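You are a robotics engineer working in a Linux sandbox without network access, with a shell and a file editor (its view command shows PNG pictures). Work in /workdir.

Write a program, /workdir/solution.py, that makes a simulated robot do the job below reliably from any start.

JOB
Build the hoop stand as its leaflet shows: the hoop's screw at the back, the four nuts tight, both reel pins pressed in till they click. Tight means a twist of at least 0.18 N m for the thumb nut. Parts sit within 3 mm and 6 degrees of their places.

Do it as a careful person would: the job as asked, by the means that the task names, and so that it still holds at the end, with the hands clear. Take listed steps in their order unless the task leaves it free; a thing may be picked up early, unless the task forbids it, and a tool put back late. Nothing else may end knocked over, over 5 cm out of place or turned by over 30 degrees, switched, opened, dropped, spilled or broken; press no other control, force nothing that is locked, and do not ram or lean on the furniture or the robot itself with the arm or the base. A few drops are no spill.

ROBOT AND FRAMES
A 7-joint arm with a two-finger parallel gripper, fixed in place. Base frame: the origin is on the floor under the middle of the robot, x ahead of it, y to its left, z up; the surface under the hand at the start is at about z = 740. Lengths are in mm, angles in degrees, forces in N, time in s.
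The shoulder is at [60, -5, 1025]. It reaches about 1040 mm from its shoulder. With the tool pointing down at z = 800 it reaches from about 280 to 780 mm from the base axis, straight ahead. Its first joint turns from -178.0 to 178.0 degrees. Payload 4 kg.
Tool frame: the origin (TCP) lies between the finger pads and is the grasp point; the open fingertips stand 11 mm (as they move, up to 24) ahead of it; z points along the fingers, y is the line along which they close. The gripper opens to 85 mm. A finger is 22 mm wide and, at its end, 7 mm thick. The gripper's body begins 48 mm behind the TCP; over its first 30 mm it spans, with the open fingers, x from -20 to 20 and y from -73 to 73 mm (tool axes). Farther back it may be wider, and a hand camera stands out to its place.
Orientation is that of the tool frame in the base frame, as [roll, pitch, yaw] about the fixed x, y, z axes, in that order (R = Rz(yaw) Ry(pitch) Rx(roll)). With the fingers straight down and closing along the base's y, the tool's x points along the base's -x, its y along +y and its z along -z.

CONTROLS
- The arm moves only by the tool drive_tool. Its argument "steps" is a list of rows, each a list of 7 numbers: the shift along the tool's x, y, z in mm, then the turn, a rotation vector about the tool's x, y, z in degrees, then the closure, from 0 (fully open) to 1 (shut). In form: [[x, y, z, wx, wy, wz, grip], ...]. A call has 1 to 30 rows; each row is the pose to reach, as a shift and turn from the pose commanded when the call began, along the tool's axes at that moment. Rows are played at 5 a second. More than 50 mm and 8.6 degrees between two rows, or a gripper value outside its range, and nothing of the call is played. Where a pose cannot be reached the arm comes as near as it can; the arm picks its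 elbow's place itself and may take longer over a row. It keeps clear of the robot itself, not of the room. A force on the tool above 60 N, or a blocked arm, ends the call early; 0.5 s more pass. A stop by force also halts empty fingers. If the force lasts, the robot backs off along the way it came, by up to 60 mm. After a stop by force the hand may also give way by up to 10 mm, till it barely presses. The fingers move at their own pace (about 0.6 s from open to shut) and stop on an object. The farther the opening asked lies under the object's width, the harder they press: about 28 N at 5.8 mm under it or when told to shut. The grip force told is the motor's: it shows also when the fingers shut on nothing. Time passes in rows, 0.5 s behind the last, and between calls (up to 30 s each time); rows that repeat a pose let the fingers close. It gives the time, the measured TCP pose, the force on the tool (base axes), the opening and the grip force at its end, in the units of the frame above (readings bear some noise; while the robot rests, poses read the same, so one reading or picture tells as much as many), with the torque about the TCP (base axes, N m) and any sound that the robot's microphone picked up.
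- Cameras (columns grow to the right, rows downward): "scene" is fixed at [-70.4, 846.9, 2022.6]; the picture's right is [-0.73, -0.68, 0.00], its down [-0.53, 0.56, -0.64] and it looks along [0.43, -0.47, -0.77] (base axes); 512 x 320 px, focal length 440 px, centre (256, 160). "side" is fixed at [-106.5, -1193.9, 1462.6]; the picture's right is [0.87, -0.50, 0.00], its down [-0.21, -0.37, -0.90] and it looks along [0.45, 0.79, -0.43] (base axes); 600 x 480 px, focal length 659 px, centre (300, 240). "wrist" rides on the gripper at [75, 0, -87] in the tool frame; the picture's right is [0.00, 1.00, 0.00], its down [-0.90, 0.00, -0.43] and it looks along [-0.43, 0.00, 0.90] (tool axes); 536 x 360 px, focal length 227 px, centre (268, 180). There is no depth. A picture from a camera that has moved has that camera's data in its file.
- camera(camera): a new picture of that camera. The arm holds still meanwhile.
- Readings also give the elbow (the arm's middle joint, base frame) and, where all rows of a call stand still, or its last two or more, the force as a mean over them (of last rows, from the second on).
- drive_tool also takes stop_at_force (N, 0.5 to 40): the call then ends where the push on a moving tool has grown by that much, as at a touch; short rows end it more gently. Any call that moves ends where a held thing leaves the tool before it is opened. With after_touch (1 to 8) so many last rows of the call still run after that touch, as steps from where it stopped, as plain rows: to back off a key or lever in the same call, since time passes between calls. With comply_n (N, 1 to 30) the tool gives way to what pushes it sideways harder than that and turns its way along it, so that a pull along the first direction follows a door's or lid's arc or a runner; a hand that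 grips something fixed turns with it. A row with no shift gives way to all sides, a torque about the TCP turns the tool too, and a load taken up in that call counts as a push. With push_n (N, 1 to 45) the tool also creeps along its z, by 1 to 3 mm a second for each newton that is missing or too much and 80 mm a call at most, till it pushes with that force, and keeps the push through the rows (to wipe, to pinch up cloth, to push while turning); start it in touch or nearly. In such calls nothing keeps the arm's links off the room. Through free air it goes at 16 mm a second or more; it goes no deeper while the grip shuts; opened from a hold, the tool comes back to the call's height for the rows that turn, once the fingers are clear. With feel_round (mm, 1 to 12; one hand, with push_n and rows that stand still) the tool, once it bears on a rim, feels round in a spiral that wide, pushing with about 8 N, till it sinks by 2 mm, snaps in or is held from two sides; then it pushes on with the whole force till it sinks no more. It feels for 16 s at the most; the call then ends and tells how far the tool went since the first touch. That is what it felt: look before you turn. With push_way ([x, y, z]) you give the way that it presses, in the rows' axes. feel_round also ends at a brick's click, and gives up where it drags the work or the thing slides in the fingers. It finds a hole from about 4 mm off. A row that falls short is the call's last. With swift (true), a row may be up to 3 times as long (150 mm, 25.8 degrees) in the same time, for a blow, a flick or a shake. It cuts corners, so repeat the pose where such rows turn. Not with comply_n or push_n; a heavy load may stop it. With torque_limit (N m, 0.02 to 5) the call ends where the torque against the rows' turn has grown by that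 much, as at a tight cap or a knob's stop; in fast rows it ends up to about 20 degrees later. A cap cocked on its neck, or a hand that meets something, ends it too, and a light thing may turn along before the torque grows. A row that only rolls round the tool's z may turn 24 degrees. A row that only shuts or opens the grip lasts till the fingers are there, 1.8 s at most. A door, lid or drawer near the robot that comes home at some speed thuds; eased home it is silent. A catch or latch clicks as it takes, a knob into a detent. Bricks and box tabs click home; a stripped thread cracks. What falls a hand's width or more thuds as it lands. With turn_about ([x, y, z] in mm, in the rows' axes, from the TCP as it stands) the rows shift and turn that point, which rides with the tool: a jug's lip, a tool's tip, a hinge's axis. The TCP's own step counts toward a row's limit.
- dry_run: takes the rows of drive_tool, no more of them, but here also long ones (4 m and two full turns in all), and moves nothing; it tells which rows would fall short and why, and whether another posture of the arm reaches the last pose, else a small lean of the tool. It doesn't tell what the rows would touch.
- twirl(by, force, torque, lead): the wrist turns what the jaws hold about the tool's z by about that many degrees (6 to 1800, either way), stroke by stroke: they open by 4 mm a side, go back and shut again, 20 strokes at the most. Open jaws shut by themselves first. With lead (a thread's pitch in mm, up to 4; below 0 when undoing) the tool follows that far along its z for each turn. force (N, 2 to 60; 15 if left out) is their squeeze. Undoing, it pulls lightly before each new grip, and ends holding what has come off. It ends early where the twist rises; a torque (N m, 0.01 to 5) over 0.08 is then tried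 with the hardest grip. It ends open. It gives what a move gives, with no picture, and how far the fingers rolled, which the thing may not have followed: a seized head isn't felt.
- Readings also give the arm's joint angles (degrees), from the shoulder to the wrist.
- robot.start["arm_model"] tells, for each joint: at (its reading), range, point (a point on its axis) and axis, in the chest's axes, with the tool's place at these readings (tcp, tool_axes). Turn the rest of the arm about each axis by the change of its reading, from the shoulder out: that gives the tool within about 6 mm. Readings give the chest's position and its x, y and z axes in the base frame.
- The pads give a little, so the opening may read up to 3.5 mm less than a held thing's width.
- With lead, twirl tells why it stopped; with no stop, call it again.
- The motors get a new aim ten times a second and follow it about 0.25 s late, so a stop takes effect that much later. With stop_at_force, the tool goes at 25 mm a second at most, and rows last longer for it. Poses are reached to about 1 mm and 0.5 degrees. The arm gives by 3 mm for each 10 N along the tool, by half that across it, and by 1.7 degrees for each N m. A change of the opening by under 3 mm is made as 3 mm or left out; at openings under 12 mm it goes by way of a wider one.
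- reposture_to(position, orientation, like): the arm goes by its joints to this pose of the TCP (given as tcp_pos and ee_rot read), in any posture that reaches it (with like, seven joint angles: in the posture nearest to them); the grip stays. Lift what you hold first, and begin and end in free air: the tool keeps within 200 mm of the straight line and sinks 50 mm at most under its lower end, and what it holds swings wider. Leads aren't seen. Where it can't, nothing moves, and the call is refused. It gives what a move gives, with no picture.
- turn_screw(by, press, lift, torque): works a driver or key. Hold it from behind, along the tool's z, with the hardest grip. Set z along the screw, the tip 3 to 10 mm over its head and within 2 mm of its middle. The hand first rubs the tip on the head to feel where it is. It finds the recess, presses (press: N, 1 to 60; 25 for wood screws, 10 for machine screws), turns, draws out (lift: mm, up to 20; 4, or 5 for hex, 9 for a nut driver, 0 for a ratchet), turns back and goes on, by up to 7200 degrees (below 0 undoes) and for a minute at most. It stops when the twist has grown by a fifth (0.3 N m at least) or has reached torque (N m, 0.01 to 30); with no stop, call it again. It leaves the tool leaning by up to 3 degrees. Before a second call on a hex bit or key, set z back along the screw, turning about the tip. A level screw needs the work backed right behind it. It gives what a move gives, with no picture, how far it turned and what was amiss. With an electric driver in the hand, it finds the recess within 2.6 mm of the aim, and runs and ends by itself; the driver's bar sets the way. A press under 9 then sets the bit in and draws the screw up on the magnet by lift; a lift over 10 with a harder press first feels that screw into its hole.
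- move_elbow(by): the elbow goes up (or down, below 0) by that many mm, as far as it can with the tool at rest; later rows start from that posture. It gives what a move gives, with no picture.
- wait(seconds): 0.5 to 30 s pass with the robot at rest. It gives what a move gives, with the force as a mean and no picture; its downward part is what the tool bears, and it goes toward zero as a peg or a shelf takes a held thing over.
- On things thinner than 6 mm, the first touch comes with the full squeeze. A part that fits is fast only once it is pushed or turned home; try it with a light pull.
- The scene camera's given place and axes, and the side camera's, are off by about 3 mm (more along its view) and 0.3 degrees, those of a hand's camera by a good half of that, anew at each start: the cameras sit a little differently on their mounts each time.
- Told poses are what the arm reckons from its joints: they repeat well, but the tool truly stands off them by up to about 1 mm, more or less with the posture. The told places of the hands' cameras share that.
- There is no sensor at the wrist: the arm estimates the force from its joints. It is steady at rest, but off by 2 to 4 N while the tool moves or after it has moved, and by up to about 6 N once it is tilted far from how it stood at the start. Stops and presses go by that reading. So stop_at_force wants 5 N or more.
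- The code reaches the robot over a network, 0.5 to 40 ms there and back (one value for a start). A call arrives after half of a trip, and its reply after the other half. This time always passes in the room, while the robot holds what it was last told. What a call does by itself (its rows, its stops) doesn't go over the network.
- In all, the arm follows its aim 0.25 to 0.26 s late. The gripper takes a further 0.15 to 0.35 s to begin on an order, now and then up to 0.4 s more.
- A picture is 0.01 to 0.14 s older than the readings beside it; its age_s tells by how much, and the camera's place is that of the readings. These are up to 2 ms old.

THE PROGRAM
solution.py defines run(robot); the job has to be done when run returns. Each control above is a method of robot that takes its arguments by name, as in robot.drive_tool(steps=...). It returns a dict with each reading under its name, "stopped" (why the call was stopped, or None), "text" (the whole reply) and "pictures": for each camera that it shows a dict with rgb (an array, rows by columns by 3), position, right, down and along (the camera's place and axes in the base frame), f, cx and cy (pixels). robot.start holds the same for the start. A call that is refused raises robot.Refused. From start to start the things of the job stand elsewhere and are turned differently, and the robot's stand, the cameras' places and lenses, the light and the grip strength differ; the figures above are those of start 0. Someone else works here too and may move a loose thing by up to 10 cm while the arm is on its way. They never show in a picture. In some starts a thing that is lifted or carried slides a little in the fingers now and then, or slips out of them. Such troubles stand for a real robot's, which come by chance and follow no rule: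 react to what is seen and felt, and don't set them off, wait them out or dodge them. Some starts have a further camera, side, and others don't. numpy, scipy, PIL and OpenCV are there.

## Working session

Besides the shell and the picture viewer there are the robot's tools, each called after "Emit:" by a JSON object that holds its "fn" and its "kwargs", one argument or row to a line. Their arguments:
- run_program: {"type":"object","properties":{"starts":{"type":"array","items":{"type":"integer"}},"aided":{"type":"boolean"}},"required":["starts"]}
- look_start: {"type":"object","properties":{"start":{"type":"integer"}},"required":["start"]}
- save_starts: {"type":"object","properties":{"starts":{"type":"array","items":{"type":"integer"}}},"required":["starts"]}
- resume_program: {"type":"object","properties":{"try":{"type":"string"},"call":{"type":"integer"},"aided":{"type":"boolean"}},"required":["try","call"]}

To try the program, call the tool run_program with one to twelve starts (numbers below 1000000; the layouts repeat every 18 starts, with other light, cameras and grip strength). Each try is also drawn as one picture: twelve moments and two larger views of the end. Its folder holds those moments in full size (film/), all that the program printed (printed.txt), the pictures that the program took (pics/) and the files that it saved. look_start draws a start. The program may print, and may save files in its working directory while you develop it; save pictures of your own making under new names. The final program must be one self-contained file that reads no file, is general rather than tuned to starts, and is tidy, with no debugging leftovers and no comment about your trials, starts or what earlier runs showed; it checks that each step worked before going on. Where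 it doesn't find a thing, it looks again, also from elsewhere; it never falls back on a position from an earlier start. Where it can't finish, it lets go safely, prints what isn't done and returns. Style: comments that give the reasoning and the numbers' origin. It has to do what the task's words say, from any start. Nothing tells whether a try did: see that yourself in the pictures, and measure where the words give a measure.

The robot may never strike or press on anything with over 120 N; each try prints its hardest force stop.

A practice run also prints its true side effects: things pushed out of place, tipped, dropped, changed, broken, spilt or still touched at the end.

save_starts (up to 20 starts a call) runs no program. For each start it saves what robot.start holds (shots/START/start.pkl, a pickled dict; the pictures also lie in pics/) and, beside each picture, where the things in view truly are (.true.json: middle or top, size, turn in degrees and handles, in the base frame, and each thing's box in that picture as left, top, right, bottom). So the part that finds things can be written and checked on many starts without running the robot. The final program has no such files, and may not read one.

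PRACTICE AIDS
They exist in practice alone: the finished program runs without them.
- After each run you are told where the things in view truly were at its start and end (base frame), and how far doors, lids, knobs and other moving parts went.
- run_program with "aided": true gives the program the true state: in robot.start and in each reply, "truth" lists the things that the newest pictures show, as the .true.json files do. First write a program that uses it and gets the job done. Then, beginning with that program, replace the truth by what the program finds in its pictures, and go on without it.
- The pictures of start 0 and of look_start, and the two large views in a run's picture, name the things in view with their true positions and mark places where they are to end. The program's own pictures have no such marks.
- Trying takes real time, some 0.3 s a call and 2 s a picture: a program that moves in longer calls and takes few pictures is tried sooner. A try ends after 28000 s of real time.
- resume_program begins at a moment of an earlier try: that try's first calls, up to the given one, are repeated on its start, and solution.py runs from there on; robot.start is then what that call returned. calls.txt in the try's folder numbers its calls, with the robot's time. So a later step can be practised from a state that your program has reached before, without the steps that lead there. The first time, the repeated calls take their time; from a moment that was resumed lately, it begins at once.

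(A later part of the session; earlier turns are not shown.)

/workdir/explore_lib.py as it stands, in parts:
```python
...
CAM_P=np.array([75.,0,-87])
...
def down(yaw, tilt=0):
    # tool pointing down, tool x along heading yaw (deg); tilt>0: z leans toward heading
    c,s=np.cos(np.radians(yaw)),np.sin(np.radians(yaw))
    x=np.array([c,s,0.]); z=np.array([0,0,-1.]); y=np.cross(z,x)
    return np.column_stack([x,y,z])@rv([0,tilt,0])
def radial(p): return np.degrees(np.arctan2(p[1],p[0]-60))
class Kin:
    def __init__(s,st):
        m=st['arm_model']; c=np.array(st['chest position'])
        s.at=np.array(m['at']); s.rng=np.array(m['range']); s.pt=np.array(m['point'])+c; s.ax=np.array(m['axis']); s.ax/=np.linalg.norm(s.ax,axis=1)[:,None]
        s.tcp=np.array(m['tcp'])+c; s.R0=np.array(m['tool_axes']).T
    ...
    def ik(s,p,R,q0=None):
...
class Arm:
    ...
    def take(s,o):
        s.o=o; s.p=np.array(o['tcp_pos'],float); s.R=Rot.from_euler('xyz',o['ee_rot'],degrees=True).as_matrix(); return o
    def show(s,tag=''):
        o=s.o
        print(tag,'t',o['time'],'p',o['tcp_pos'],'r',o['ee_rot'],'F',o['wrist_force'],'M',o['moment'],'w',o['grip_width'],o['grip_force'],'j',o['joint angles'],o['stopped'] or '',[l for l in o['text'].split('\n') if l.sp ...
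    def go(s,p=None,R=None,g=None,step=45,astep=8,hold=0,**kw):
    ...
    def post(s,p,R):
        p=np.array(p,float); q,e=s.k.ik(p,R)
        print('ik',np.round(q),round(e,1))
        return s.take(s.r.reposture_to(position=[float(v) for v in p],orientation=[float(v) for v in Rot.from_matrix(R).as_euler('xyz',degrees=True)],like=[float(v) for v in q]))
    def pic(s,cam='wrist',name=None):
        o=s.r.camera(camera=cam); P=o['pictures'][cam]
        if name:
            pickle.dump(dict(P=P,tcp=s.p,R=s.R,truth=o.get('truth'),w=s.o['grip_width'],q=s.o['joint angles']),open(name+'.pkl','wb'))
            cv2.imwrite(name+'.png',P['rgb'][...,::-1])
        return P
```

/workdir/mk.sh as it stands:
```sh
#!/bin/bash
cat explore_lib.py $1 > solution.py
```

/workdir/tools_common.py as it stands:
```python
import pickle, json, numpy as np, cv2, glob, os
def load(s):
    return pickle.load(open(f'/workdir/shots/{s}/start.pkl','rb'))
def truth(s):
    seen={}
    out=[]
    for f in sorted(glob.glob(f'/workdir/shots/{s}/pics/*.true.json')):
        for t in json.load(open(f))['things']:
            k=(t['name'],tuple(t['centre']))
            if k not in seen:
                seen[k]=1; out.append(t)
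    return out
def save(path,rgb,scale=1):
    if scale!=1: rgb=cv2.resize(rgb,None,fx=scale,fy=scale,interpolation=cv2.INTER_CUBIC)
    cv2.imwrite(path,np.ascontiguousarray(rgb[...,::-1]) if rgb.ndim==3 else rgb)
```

```bash
cd /workdir; cat > e2.py <<'E'
def over(a,name,pt,h,tilt=15,yaw=None,back=0):
    # camera at height h above pt
    pt=np.array(pt,float); yaw=radial(pt) if yaw is None else yaw
    R=down(yaw,tilt); p=pt+[0,0,h]-R@CAM_P+back*np.array([np.cos(np.radians(yaw)),np.sin(np.radians(yaw)),0])
    a.go([a.p[0],a.p[1],max(a.p[2],930)]); a.post([p[0],p[1],max(930,p[2])],R); a.go(p,R,hold=1); a.show(name); a.pic(name=name)
def run(robot):
    a=Arm(robot)
    a.post([450,0,1050],down(0)); a.show(); a.pic(name='top')
    over(a,'seat',[506,240,750],120,20)
    over(a,'seat2',[506,240,750],120,0,back=70)
    over(a,'clamp',[711,469,750],120,25)
    over(a,'pillar',[451,388,795],110,15,back=10)
    over(a,'nut',[352,28,754],110,0,back=20)
    over(a,'pin',[393,-269,750],140,10,back=0)
    over(a,'hoop',[553,-261,756],120,20)
    over(a,'reel',[475,-471,782],110,10,back=20)
    over(a,'base',[497,2,758],230,15)
    over(a,'base2',[497,-100,758],125,15)
    a.go([a.p[0],a.p[1],960])
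    # leaflet, looking square on
    for i,(y,z) in enumerate([(100,900),(0,900),(-100,900),(-130,840),(-30,830),(-130,990),(-30,990),(90,990)]):
        a.go([590+(z-840)*.5,y,max(z,885)],down(-5,85 if z>850 else 75),hold=1); a.show(); a.pic(name=f'leaf{i}')
E
./mk.sh e2.py
```

```text
(no output)
```

Emit:
{"fn": "run_program", "kwargs": {
  "starts": [0],
  "aided": true
}}

```text
start 0: the program ran to its end; ended at 77 s after 59 calls; force stops 0; side effects: none; picture: runs/003_start0/film.png
truly, at the start (base frame, mm): hoop stand base middle [497.0, 2.0, 801.0], turned -91.0 degrees; seat ring middle [506.0, 240.0, 746.0], turned -82.0 degrees; embroidery hoop middle [553.0, -261.0, 748.0], turned 97.0 degrees; clamp ring middle [711.0, 469.0, 744.0], turned -149.0 degrees; stand pillar middle [350.0, 461.0, 767.0], turned 88.0 degrees; stand pillar middle [451.0, 388.0, 767.0], turned 150.0 degrees; stand pillar middle [404.0, 457.0, 767.0], turned -7.0 degrees; stand pillar middle [639.0, 36.0, 767.0], turned 117.0 degrees; purple floss reel middle [475.0, -471.0, 761.0], turned -172.0 degrees; green floss reel middle [676.0, -393.0, 761.0], turned -113.0 degrees; pincushion middle [357.0, -51.0, 760.0], turned 6.0 degrees; thumb nut middle [327.0, 115.0, 747.0], turned -51.0 degrees; thumb nut middle [352.0, 28.0, 747.0], turned -67.0 degrees; thumb nut middle [299.0, -5.0, 747.0], turned -108.0 degrees; thumb nut middle [355.0, -113.0, 747.0], turned -94.0 degrees; reel pin middle [393.0, -269.0, 747.0], turned 170.0 degrees
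truly, at the end (base frame, mm): hoop stand base middle [493.0, 4.0, 801.0], turned -93.0 degrees; seat ring middle [504.0, 239.0, 746.0], turned -82.0 degrees; embroidery hoop middle [553.0, -261.0, 748.0], turned 97.0 degrees; clamp ring middle [711.0, 469.0, 744.0], turned -149.0 degrees; stand pillar middle [350.0, 461.0, 767.0], turned 88.0 degrees; stand pillar middle [451.0, 388.0, 767.0], turned 150.0 degrees; stand pillar middle [404.0, 457.0, 767.0], turned -7.0 degrees; stand pillar middle [639.0, 36.0, 767.0], turned 117.0 degrees; purple floss reel middle [475.0, -471.0, 761.0], turned -172.0 degrees; green floss reel middle [676.0, -393.0, 761.0], turned -113.0 degrees; pincushion middle [357.0, -51.0, 760.0], turned 6.0 degrees; thumb nut middle [327.0, 115.0, 747.0], turned -51.0 degrees; thumb nut middle [352.0, 28.0, 747.0], turned -67.0 degrees; thumb nut middle [299.0, -5.0, 747.0], turned -108.0 degrees; thumb nut middle [355.0, -113.0, 747.0], turned -94.0 degrees; reel pin middle [393.0, -269.0, 747.0], turned 170.0 degrees
9.   0.] 0.1
nut t 35.2 p [296.6, 22.3, 777.1] r [-180.0, 0.2, 5.4] F [-0.5, 0.8, -0.1] M [-0.06, -0.08, 0.08] w 85.2 0.0 j [5.1, 27.6, 0.1, 144.4, -0.3, 8.2, 0.7]  []
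ik [-39.  10.  -0. 120.  -0.  40.   0.] 0.1
pin t 40.8 p [348.1, -231.9, 791.9] r [180.0, -10.2, -39.1] F [-2.7, -0.4, -0.3] M [-0.01, -0.27, 0.16] w 85.2 0.0 j [-38.2, 29.4, 1.1, 130.5, -3.2, 10.0, 3.0]  []
ik [-28.  23.  -0. 105.  -0.  32.   0.] 0.0
hoop t 45.2 p [516.8, -241.9, 769.6] r [-179.8, -20.3, -28.0] F [-3.0, 0.3, 2.7] M [0.03, -0.21, 0.43] w 85.2 0.4 j [-28.4, 40.7, -0.3, 113.8, -0.5, 5.2, 0.7]  []
ik [-49.  36.  -0.  78.  -0.  56.   0.] 0.0
reel t 50.2 p [449.3, -441.0, 793.0] r [-179.9, -10.1, -48.5] F [-1.6, -0.5, -0.6] M [0.21, -0.34, 0.28] w 85.2 0.0 j [-48.1, 46.6, 1.1, 86.9, -1.5, 36.5, 1.5]  []
ik [  0.  10.  -0. 122.  -0.  33.   0.] 0.1
base t 55.7 p [447.3, 1.7, 884.5] r [-179.9, -15.2, 0.5] F [-2.6, -0.4, -0.2] M [-0.11, -0.3, 0.19] w 85.2 0.0 j [-1.6, 15.5, -1.6, 126.4, 0.3, 22.9, 0.3]  []
ik [-13.  11.  -0. 120.  -0.  33.   0.] 0.0
base2 t 59.5 p [450.9, -91.5, 780.7] r [-179.0, -14.5, -13.8] F [0.8, -5.6, 2.6] M [0.62, -0.06, 0.09] w 85.2 0.1 j [-15.8, 32.7, -2.1, 129.4, -0.5, 3.5, 1.1]  []
 t 64.8 p [619.7, 99.7, 899.6] r [178.4, -85.0, -3.6] F [-5.1, 5.7, 1.1] M [-0.26, -0.11, -0.21] w 85.2 0.1 j [41.0, 62.4, 18.5, 135.2, -33.8, -88.8, -22.5]  []
 t 66.2 p [620.7, -0.4, 899.2] r [177.6, -84.9, -2.5] F [-4.8, 5.6, 0.7] M [-0.28, -0.06, -0.38] w 85.2 0.0 j [27.0, 66.6, 27.2, 140.3, -16.4, -100.4, -30.4]  []
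 t 67.8 p [620.7, -100.2, 899.9] r [-177.6, -85.2, -7.2] F [-3.8, 7.2, 0.6] M [-0.34, -0.1, -0.56] w 85.2 0.1 j [12.4, 70.0, 37.5, 138.9, 0.7, -108.9, -34.9]  []
 t 69.0 p [589.8, -129.7, 885.1] r [-179.8, -75.0, -5.1] F [-4.5, 4.6, -0.5] M [-0.43, -0.17, -0.18] w 85.2 0.0 j [9.0, 65.8, 45.9, 142.9, 17.1, -103.6, -34.8]  []
 t 72.4 p [585.4, -29.8, 885.1] r [179.9, -74.7, -5.0] F [-5.7, 4.4, 1.3] M [-0.33, -0.3, -0.16] w 85.2 0.1 j [-45.4, 90.6, -67.7, 145.0, 0.0, -102.7, 73.6]  []
 t 74.0 p [664.6, -130.4, 990.5] r [179.2, -85.1, -4.1] F [-5.3, 4.8, 0.1] M [-0.46, -0.21, -0.28] w 85.2 0.0 j [-64.4, 79.7, -75.4, 130.4, 2.9, -69.4, 73.0]  []
 t 75.4 p [665.2, -29.7, 989.7] r [179.9, -85.2, -4.8] F [-5.4, 4.3, -0.4] M [-0.27, -0.38, -0.15] w 85.2 0.0 j [-46.1, 80.6, -76.0, 133.5, -2.3, -90.1, 73.3]  []
 t 76.9 p [665.3, 90.5, 990.2] r [-176.1, -84.7, -9.1] F [-5.5, 6.1, -0.7] M [-0.23, -0.44, -0.34] w 85.2 0.0 j [-23.9, 82.2, -78.2, 129.3, -9.0, -107.9, 73.0]  []
```

```bash
cd /workdir; cat > mont.py <<'E'
import cv2,numpy as np,sys
# mont.py dir cols scale names...
d,c,sc=sys.argv[1],int(sys.argv[2]),float(sys.argv[3])
ims=[]
for n in sys.argv[4:]:
    im=cv2.imread(f'{d}/{n}.png'); im=cv2.resize(im,None,fx=sc,fy=sc,interpolation=cv2.INTER_CUBIC); cv2.putText(im,n,(5,20),0,.6,(0,0,255),2); ims.append(im)
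H=max(i.shape[0] for i in ims);W=max(i.shape[1] for i in ims)
ims=[cv2.copyMakeBorder(i,0,H-i.shape[0],0,W-i.shape[1],0) for i in ims]
while len(ims)%c: ims.append(ims[0]*0)
cv2.imwrite('/workdir/v/a.png',np.vstack([np.hstack(ims[i:i+c]) for i in range(0,len(ims),c)]))
E
python3 mont.py runs/003_start0 2 1.6 seat clamp pillar nut pin hoop; head -12 runs/003_start0/printed.txt
```

```text
ik [-0. 12.  0. 93.  0. 76.  0.] 0.0
 t 7.9 p [449.4, 0.0, 1049.6] r [179.8, 0.0, 0.0] F [-2.5, -1.4, -0.8] M [0.24, -0.24, 0.1] w 85.2 0.1 j [-0.8, 11.7, -1.0, 92.6, 0.4, 75.7, -0.2]  []
ik [ 28.  17.  -0. 114.  -0.  29.   0.] 0.0
seat t 13.3 p [471.1, 220.9, 763.3] r [-180.0, -20.1, 28.6] F [-1.5, 1.7, 0.7] M [-0.19, -0.3, 0.06] w 85.2 0.6 j [27.6, 38.7, -0.4, 123.3, 0.9, -2.2, -0.2]  []
ik [28. 32.  0. 85.  0. 63.  0.] 0.0
seat2 t 18.7 p [502.0, 238.3, 782.2] r [180.0, 0.2, 28.4] F [-2.8, 0.3, 0.3] M [-0.04, -0.46, 0.1] w 85.2 0.0 j [27.5, 44.3, -1.2, 94.0, 1.3, 41.9, -0.9]  []
ik [36. 53.  0. 50. -0. 52.  0.] 0.0
clamp t 24.2 p [687.2, 451.4, 764.3] r [180.0, -25.4, 35.8] F [-3.0, -1.0, 6.9] M [-0.03, -0.13, -0.1] w 85.5 0.6 j [35.2, 63.3, -1.1, 59.5, 1.6, 31.9, -0.8]  []
ik [ 45.  24.  -0. 101.  -0.  40.   0.] 0.0
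pillar t 29.9 p [422.3, 358.7, 800.6] r [-179.9, -15.0, 44.7] F [-1.0, 1.6, -0.3] M [-0.23, -0.16, 0.13] w 85.2 0.0 j [43.7, 37.2, -1.1, 108.9, 1.4, 18.9, -1.0]  []
ik [  5.   0.   0. 131.   0.  49.   0.] 0.1
nut t 35.2 p [296.6, 22.3, 777.1] r [-180.0, 0.2, 5.4] F [-0.5, 0.8, -0.1] M [-0.06, -0.08, 0.08] w 85.2 0.0 j [5.1, 27.6, 0.1, 144.4, -0.3, 8.2, 0.7]  []
```

View /workdir/v/a.png

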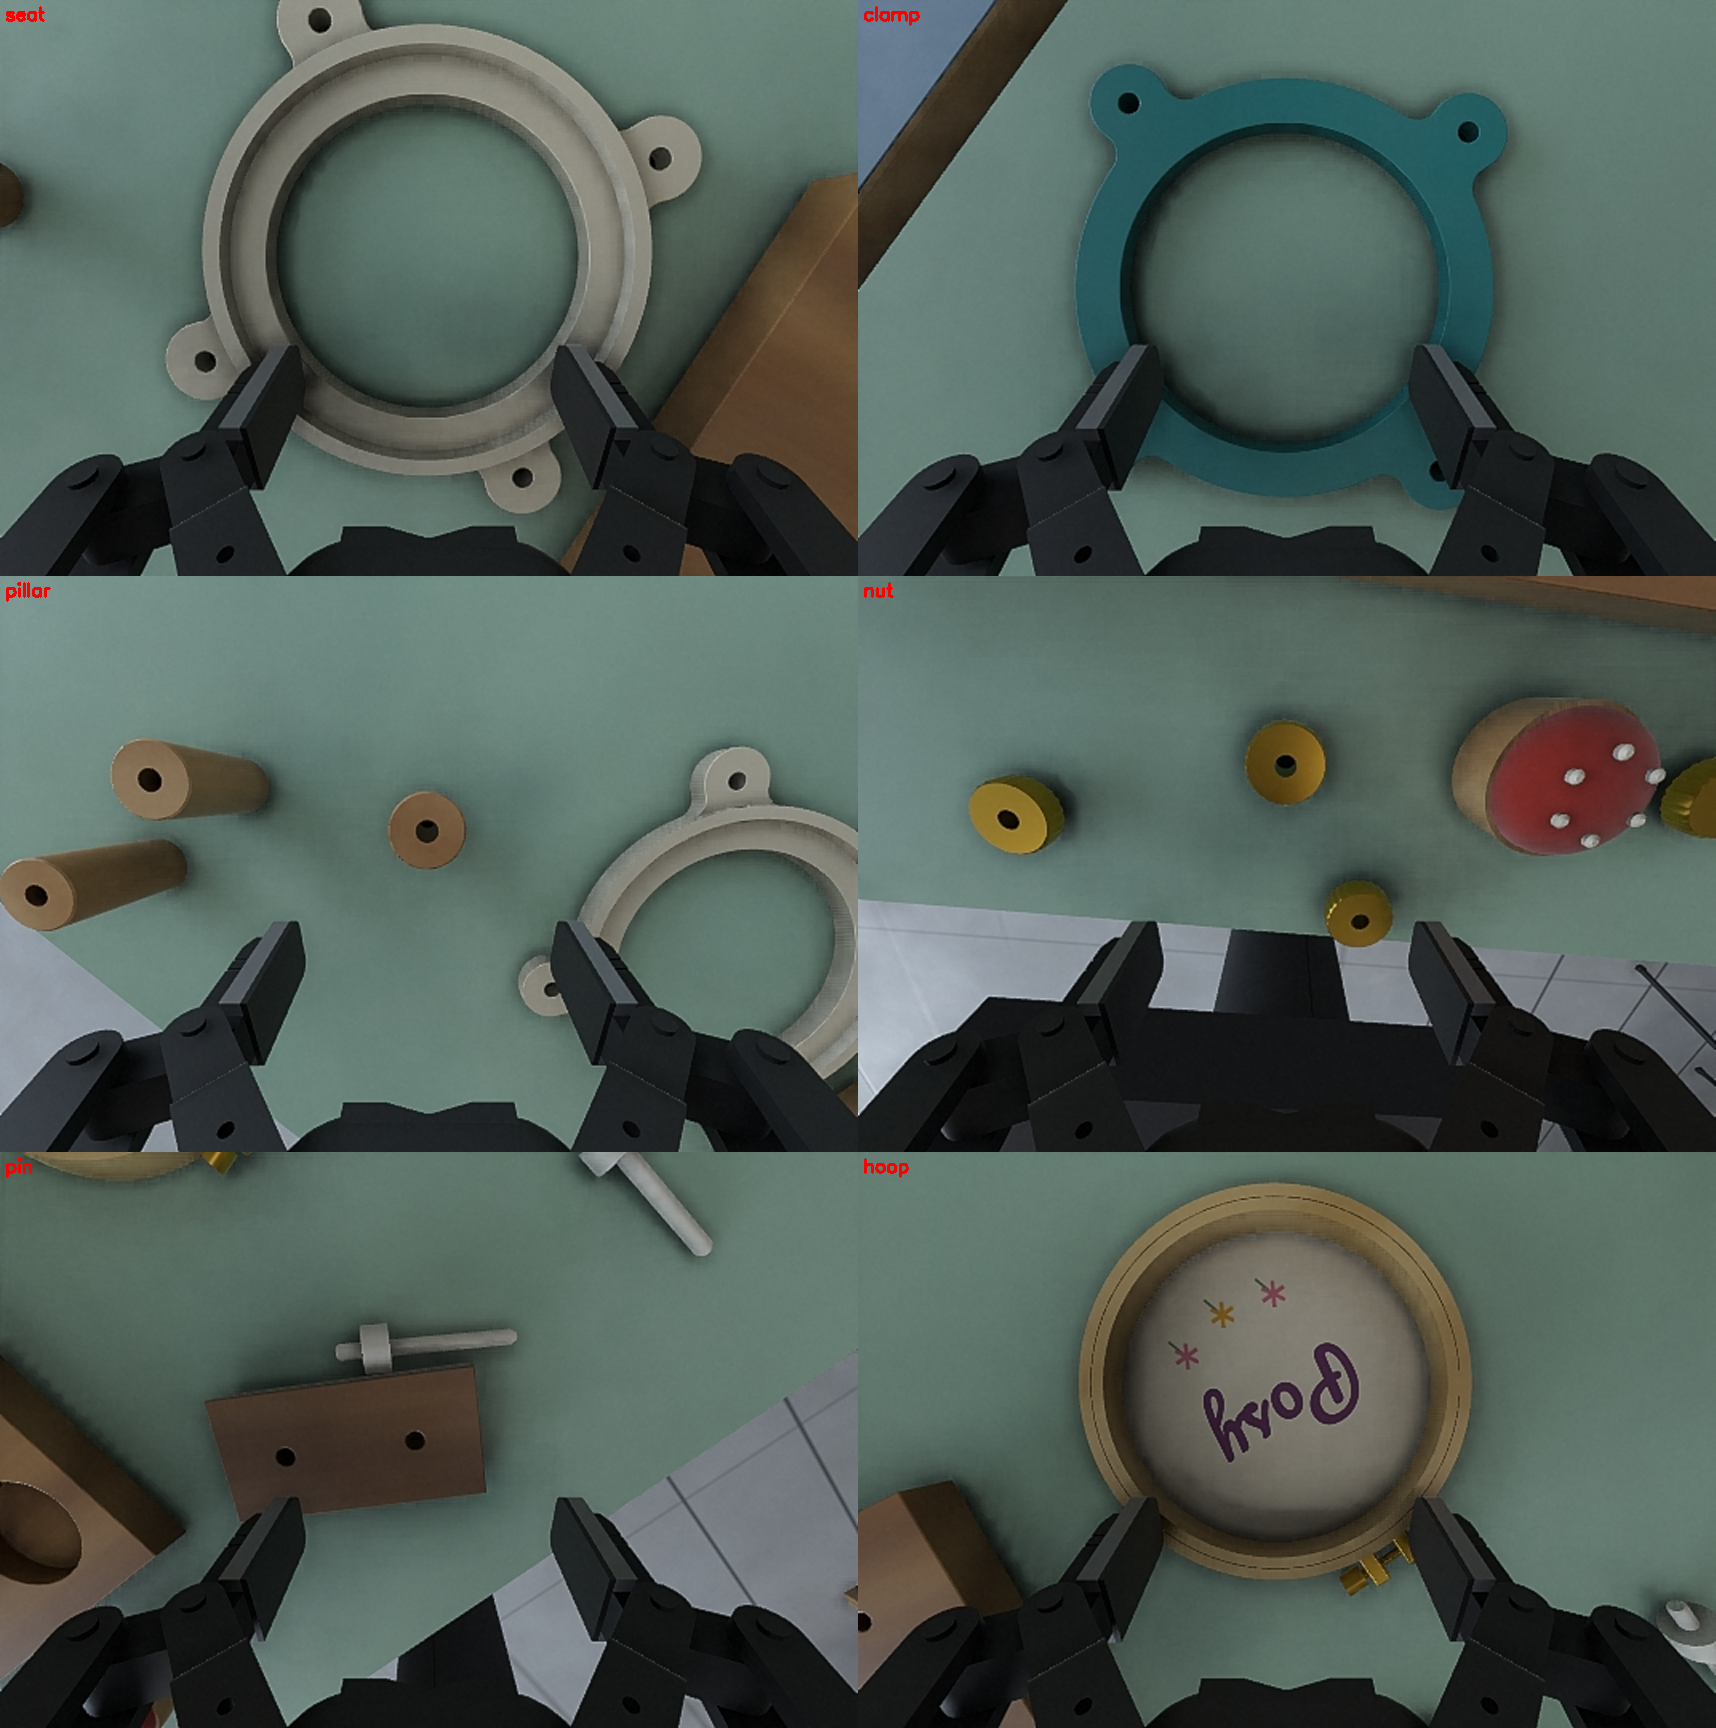

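```bash
cd /workdir; python3 -c "
import cv2,numpy as np
ims=[cv2.imread(f'runs/003_start0/leaf{i}.png')[:250,70:470] for i in (7,6,5,0,1,2)]
m=np.vstack([np.hstack(ims[i:i+2]) for i in (0,2,4)]).astype(float)
m=np.clip(m*1.5,0,255).astype(np.uint8)
cv2.imwrite('v/b.png',cv2.resize(m,None,fx=2.2,fy=2.2,interpolation=cv2.INTER_CUBIC))
"; python3 mont.py runs/003_start0 2 1.6 base base2 reel top
```

```text
(no output)
```

View /workdir/v/b.png

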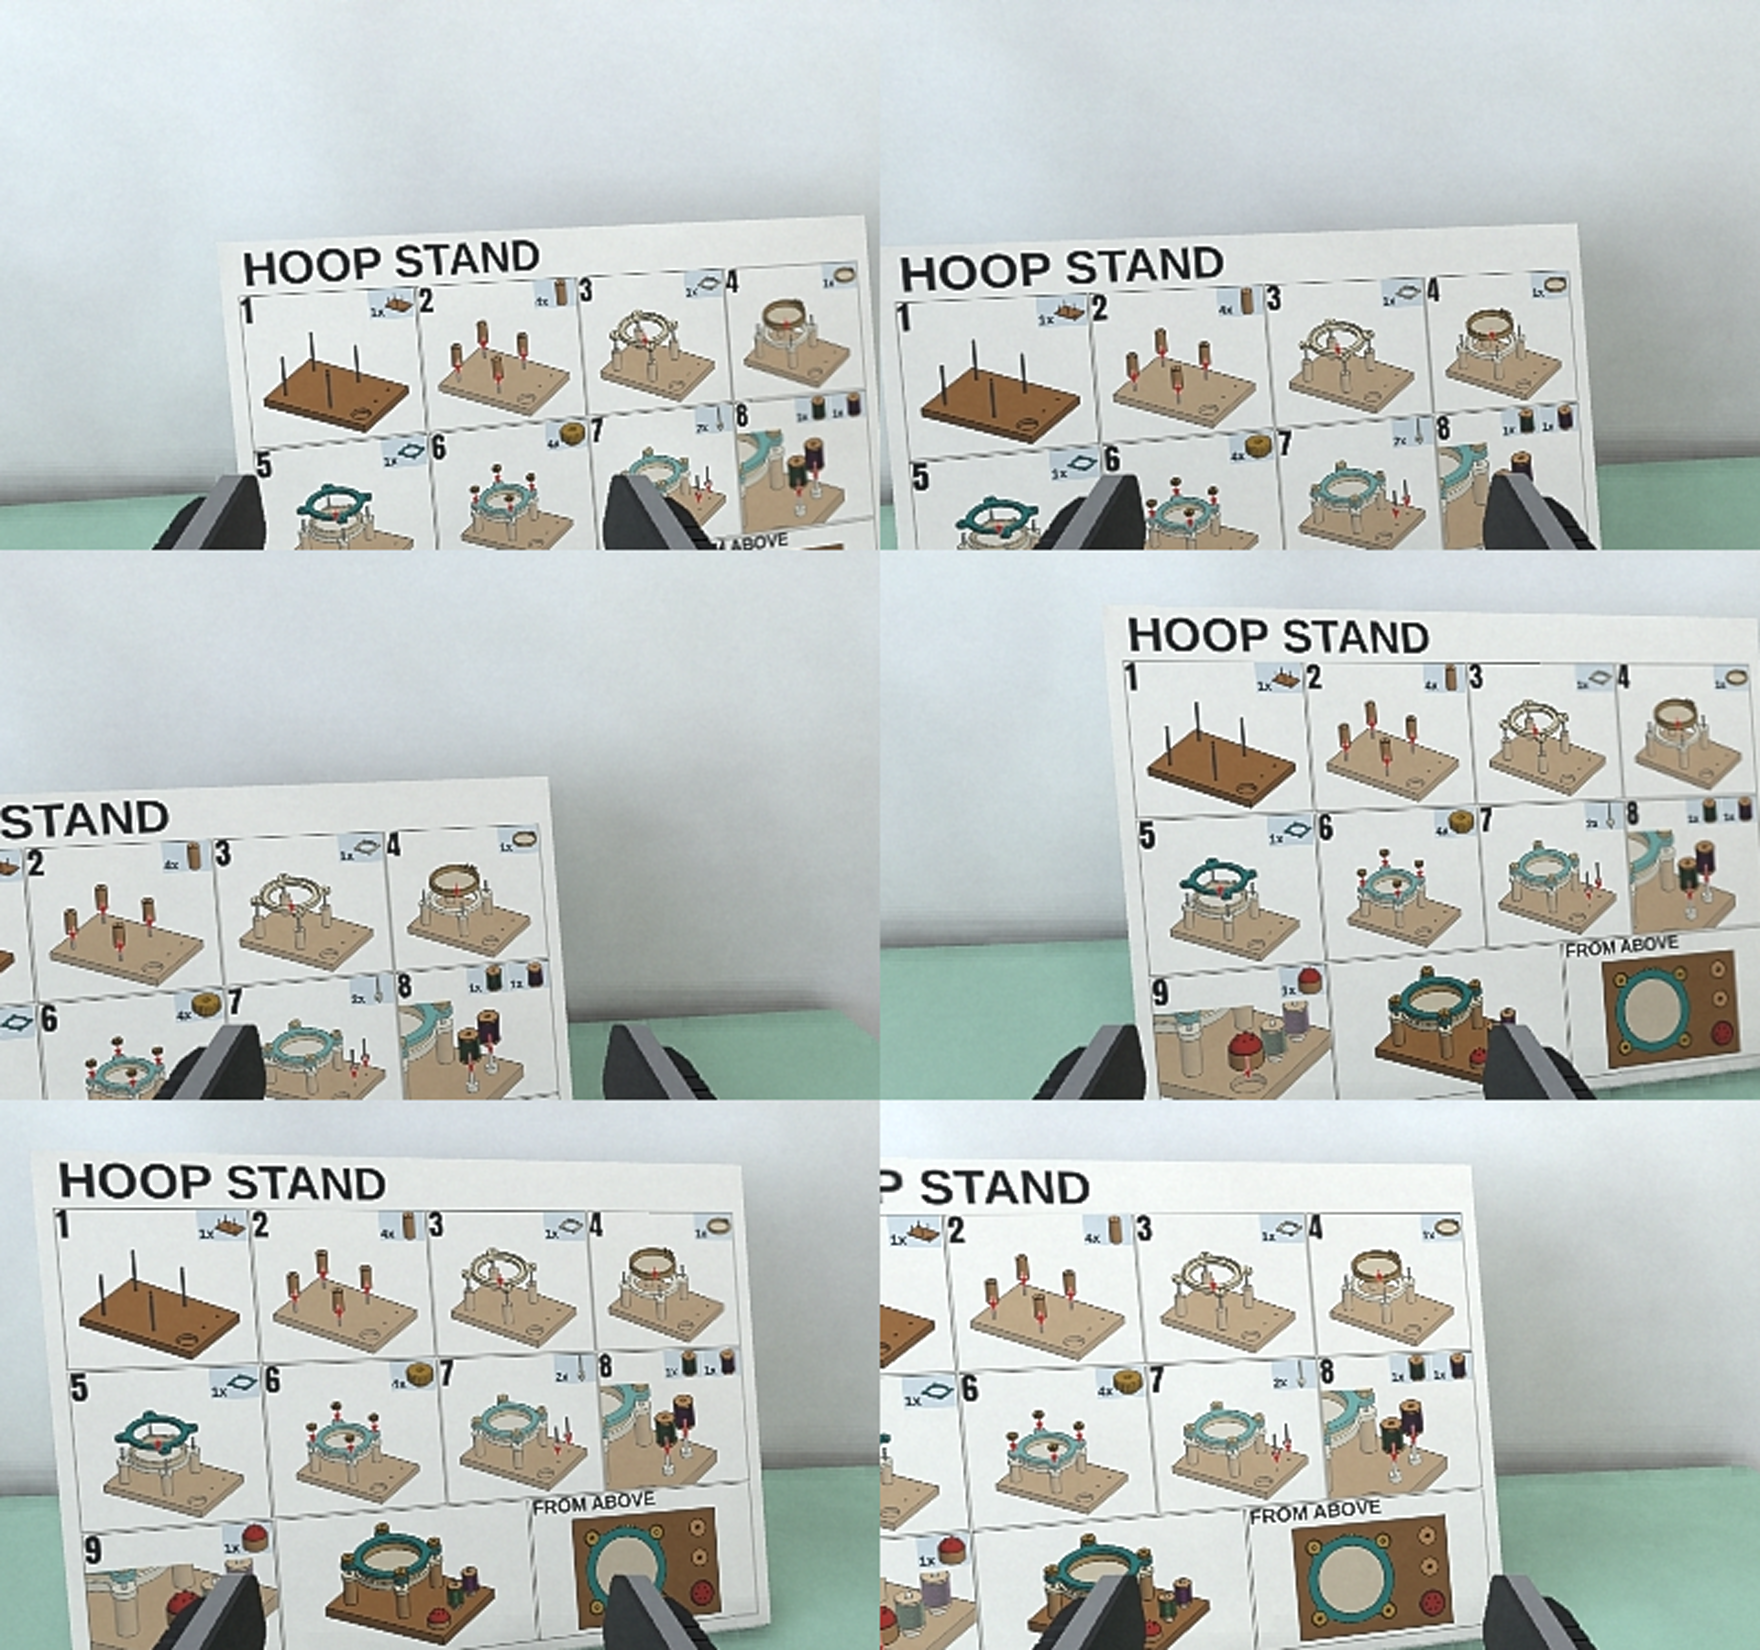

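View /workdir/v/a.png

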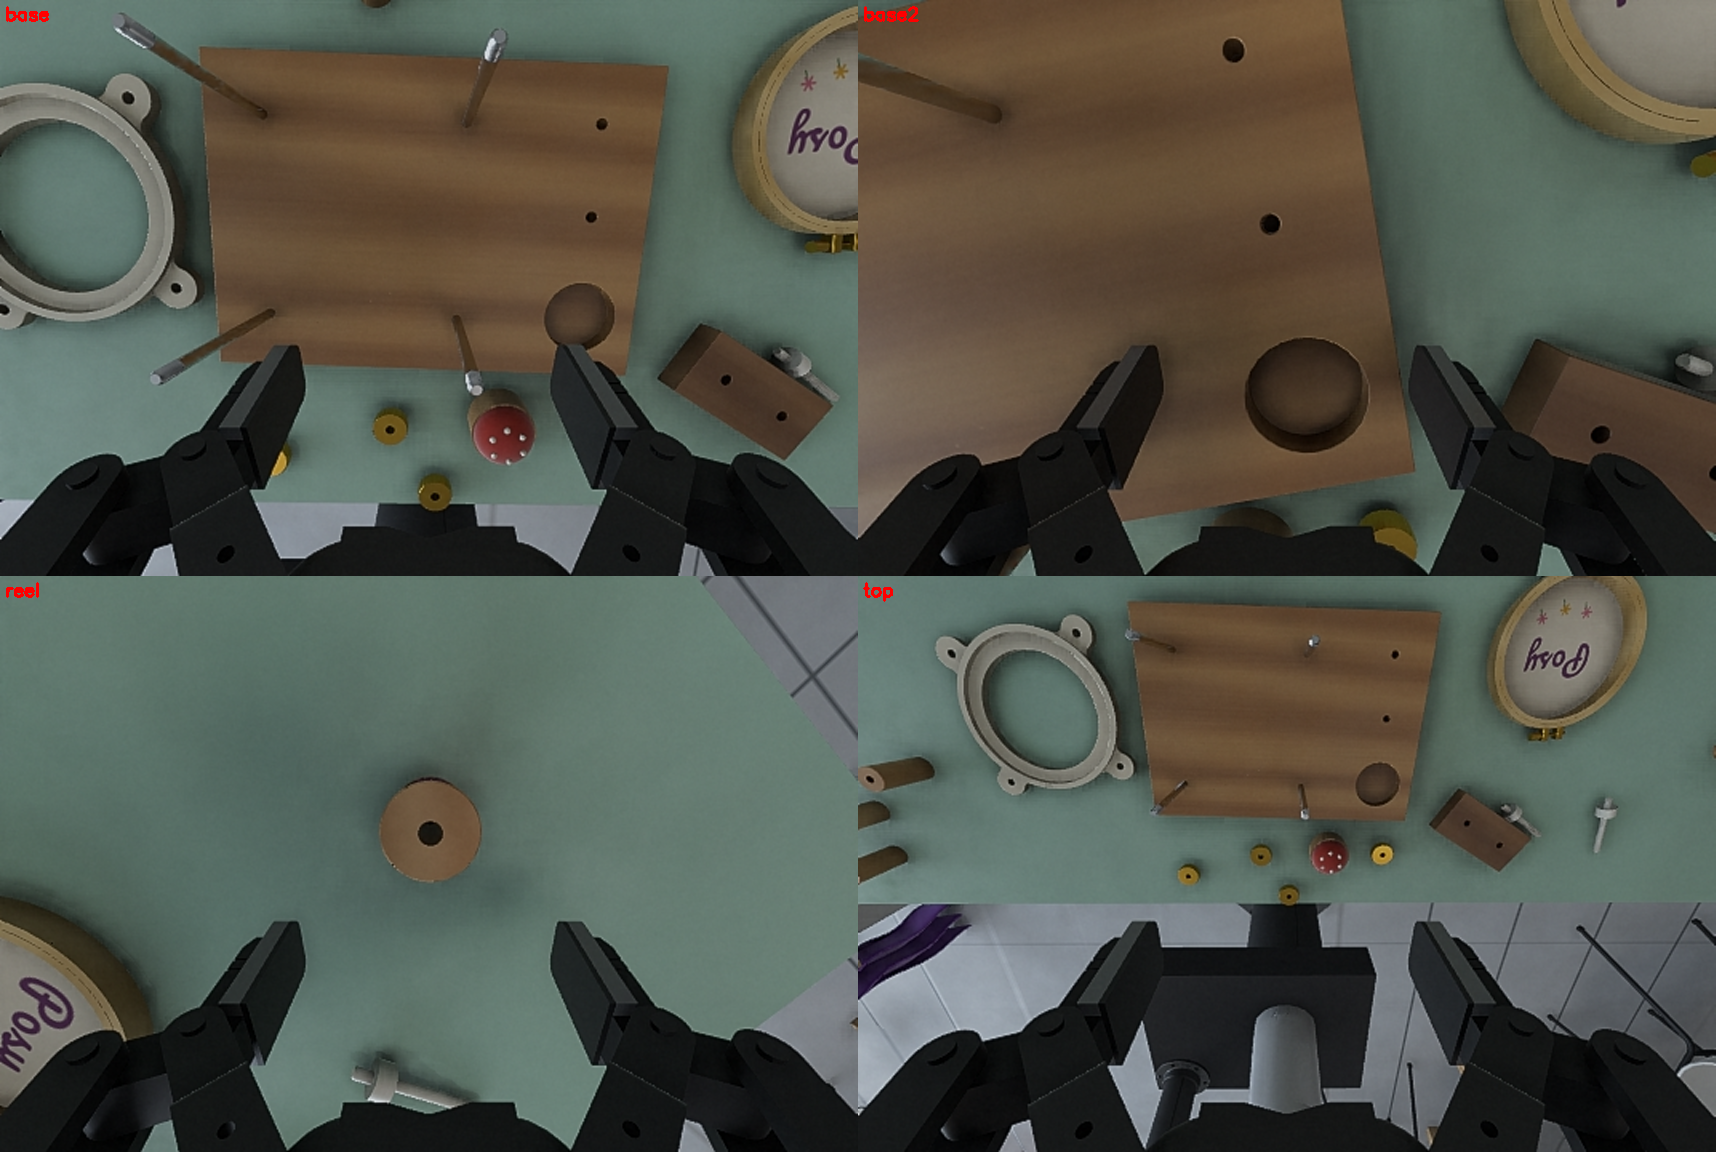

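```bash
cd /workdir; cat >> tools_common.py <<'E'
def lp(path): return pickle.load(open(path,'rb'))
def camR(P): return np.array([P['right'],P['down'],P['along']],float)
def proj(P,X):
    c=(np.asarray(X,float)-P['position'])@camR(P).T
    return np.stack([P['cx']+P['f']*c[...,0]/c[...,2],P['cy']+P['f']*c[...,1]/c[...,2]],-1)
def back(P,uv,z):
    uv=np.asarray(uv,float)
    d=np.stack([(uv[...,0]-P['cx'])/P['f'],(uv[...,1]-P['cy'])/P['f'],np.ones(uv.shape[:-1])],-1)@camR(P)
    return P['position']+d*((z-P['position'][2])/d[...,2])[...,None]
def ortho(P,c,yaw,half,z,res,off=-.5):
    n=int(2*half[0]/res),int(2*half[1]/res)
    u,v=np.meshgrid((np.arange(n[0])+.5)*res-half[0],half[1]-(np.arange(n[1])+.5)*res)
    ca,sa=np.cos(np.radians(yaw)),np.sin(np.radians(yaw))
    X=np.stack([c[0]+ca*u-sa*v,c[1]+sa*u+ca*v,0*u+z],-1)
    m=(proj(P,X)+off).astype(np.float32)
    return cv2.remap(P['rgb'],m[...,0],m[...,1],cv2.INTER_CUBIC)
def grid(im,half,res,step=10):
    im=im.copy(); ov=im.copy()
    for x in np.arange(-(half[0]//step)*step,half[0],step):
        u=int((x+half[0])/res); cv2.line(ov,(u,0),(u,im.shape[0]),(255,255,0),1); cv2.putText(im,str(int(x)),(u-8,12),0,.38,(255,0,0),1)
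    for y in np.arange(-(half[1]//step)*step,half[1],step):
        v=int((half[1]-y)/res); cv2.line(ov,(0,v),(im.shape[1],v),(255,255,0),1); cv2.putText(im,str(int(y)),(0,v+4),0,.38,(255,0,0),1)
    return cv2.addWeighted(im,.75,ov,.25,0)
E
python3 - <<'E'
from tools_common import *
d='runs/003_start0/'
P=lp(d+'base.pkl')['P']
print(P['position'],P['along'])
save('v/a.png',grid(ortho(P,[497,2],-91,(150,110),758,.2),(150,110),.2))
# triangulate a few hand-picked points from 'base' and 'top'
T=lp(d+'top.pkl')['P']
def tri(obs):
    A=[];b=[]
    for P,uv in obs:
        r=np.array([(uv[0]-P['cx'])/P['f'],(uv[1]-P['cy'])/P['f'],1])@camR(P); r/=np.linalg.norm(r)
        M=np.eye(3)-np.outer(r,r);A.append(M);b.append(M@P['position'])
    return np.linalg.lstsq(np.vstack(A),np.hstack(b),rcond=None)[0].round(1)
S=load(0)['pictures']['wrist']
t=lambda u,v:((u-858)/1.6,(v-576)/1.6); bb=lambda u,v:(u/1.6,v/1.6); s=lambda u,v:(u/3,v/3)
print(tri([(P,bb(602,124)),(T,t(1395,654)),(S,s(379,568))]))
print(tri([(P,bb(591,217)),(T,t(1386,719)),(S,s(359,490))]))
print('block',tri([(P,bb(726,380)),(T,t(1467,823)),(S,s(123,308))]),tri([(P,bb(782,416)),(T,t(1499,845)),(S,s(22,257))]))
print('tip',tri([(P,bb(498,36)),(T,t(1314,641)),(S,s(428,657))]))
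E
```

```text
[496.8   2.3 988.8] [-0.1768  0.0013 -0.9843]
[553.4 -94.6 771. ]
[501.  -93.1 770.3]
block [ 396.7 -193.6  765.3] [ 371.2 -234.8  765.4]
tip [554.  -17.4 866. ]
```

View /workdir/v/a.png

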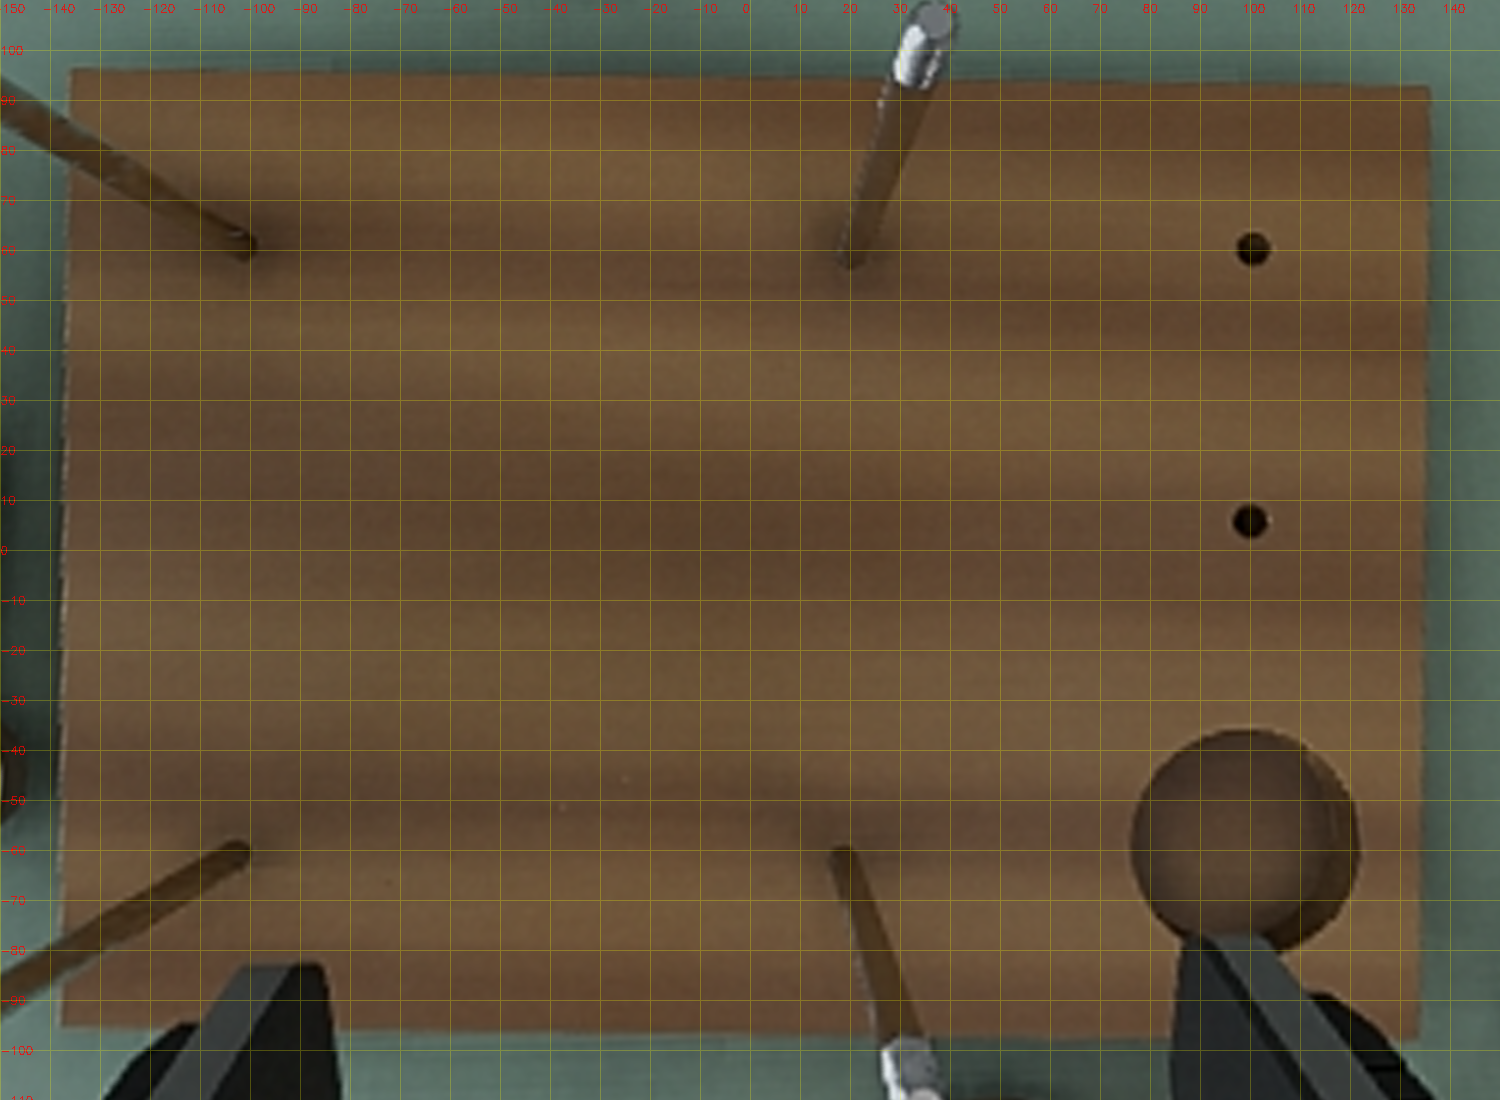

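```bash
cd /workdir; cat > e3.py <<'E'
def campose(c,yaw,tilt):
    R=down(yaw,tilt); return np.array(c,float)-R@CAM_P,R
def run(robot):
    a=Arm(robot); T={}
    for t in robot.start['truth']: T.setdefault(t['name'],[]).append(t)
    pickle.dump(robot.start['truth'],open('truth.pkl','wb'))
    i=0
    for r,h,azs,tilt in ((430,1180,(85,40,-5,-50),10),(720,1200,(-40,-5,30,65,100),20)):
        for az in azs:
            c=[60+r*np.cos(np.radians(az)),r*np.sin(np.radians(az)),h]
            p,R=campose(c,az,tilt); a.post(p,R); p0=a.p.copy(); a.take(robot.wait(seconds=.5)); a.show(str(np.round(a.p-p0,1))); a.pic(name=f's{i}'); i+=1
    b=np.array(T['hoop stand base'][0]['centre']); az=radial(b)
    for i,(dy,h,tilt) in enumerate(((0,1080,10),(0,1010,10),(90,1010,0),(-90,1010,0),(150,1020,0),(-150,1020,0))):
        p,R=campose([b[0],b[1],h],az+dy,tilt)
        if a.k.ik(p,R)[1]>1: print('skip'); continue
        a.post(p,R); a.take(robot.wait(seconds=.5)); a.show(); a.pic(name=f'c{i}')
E
./mk.sh e3.py
```

```text
(no output)
```

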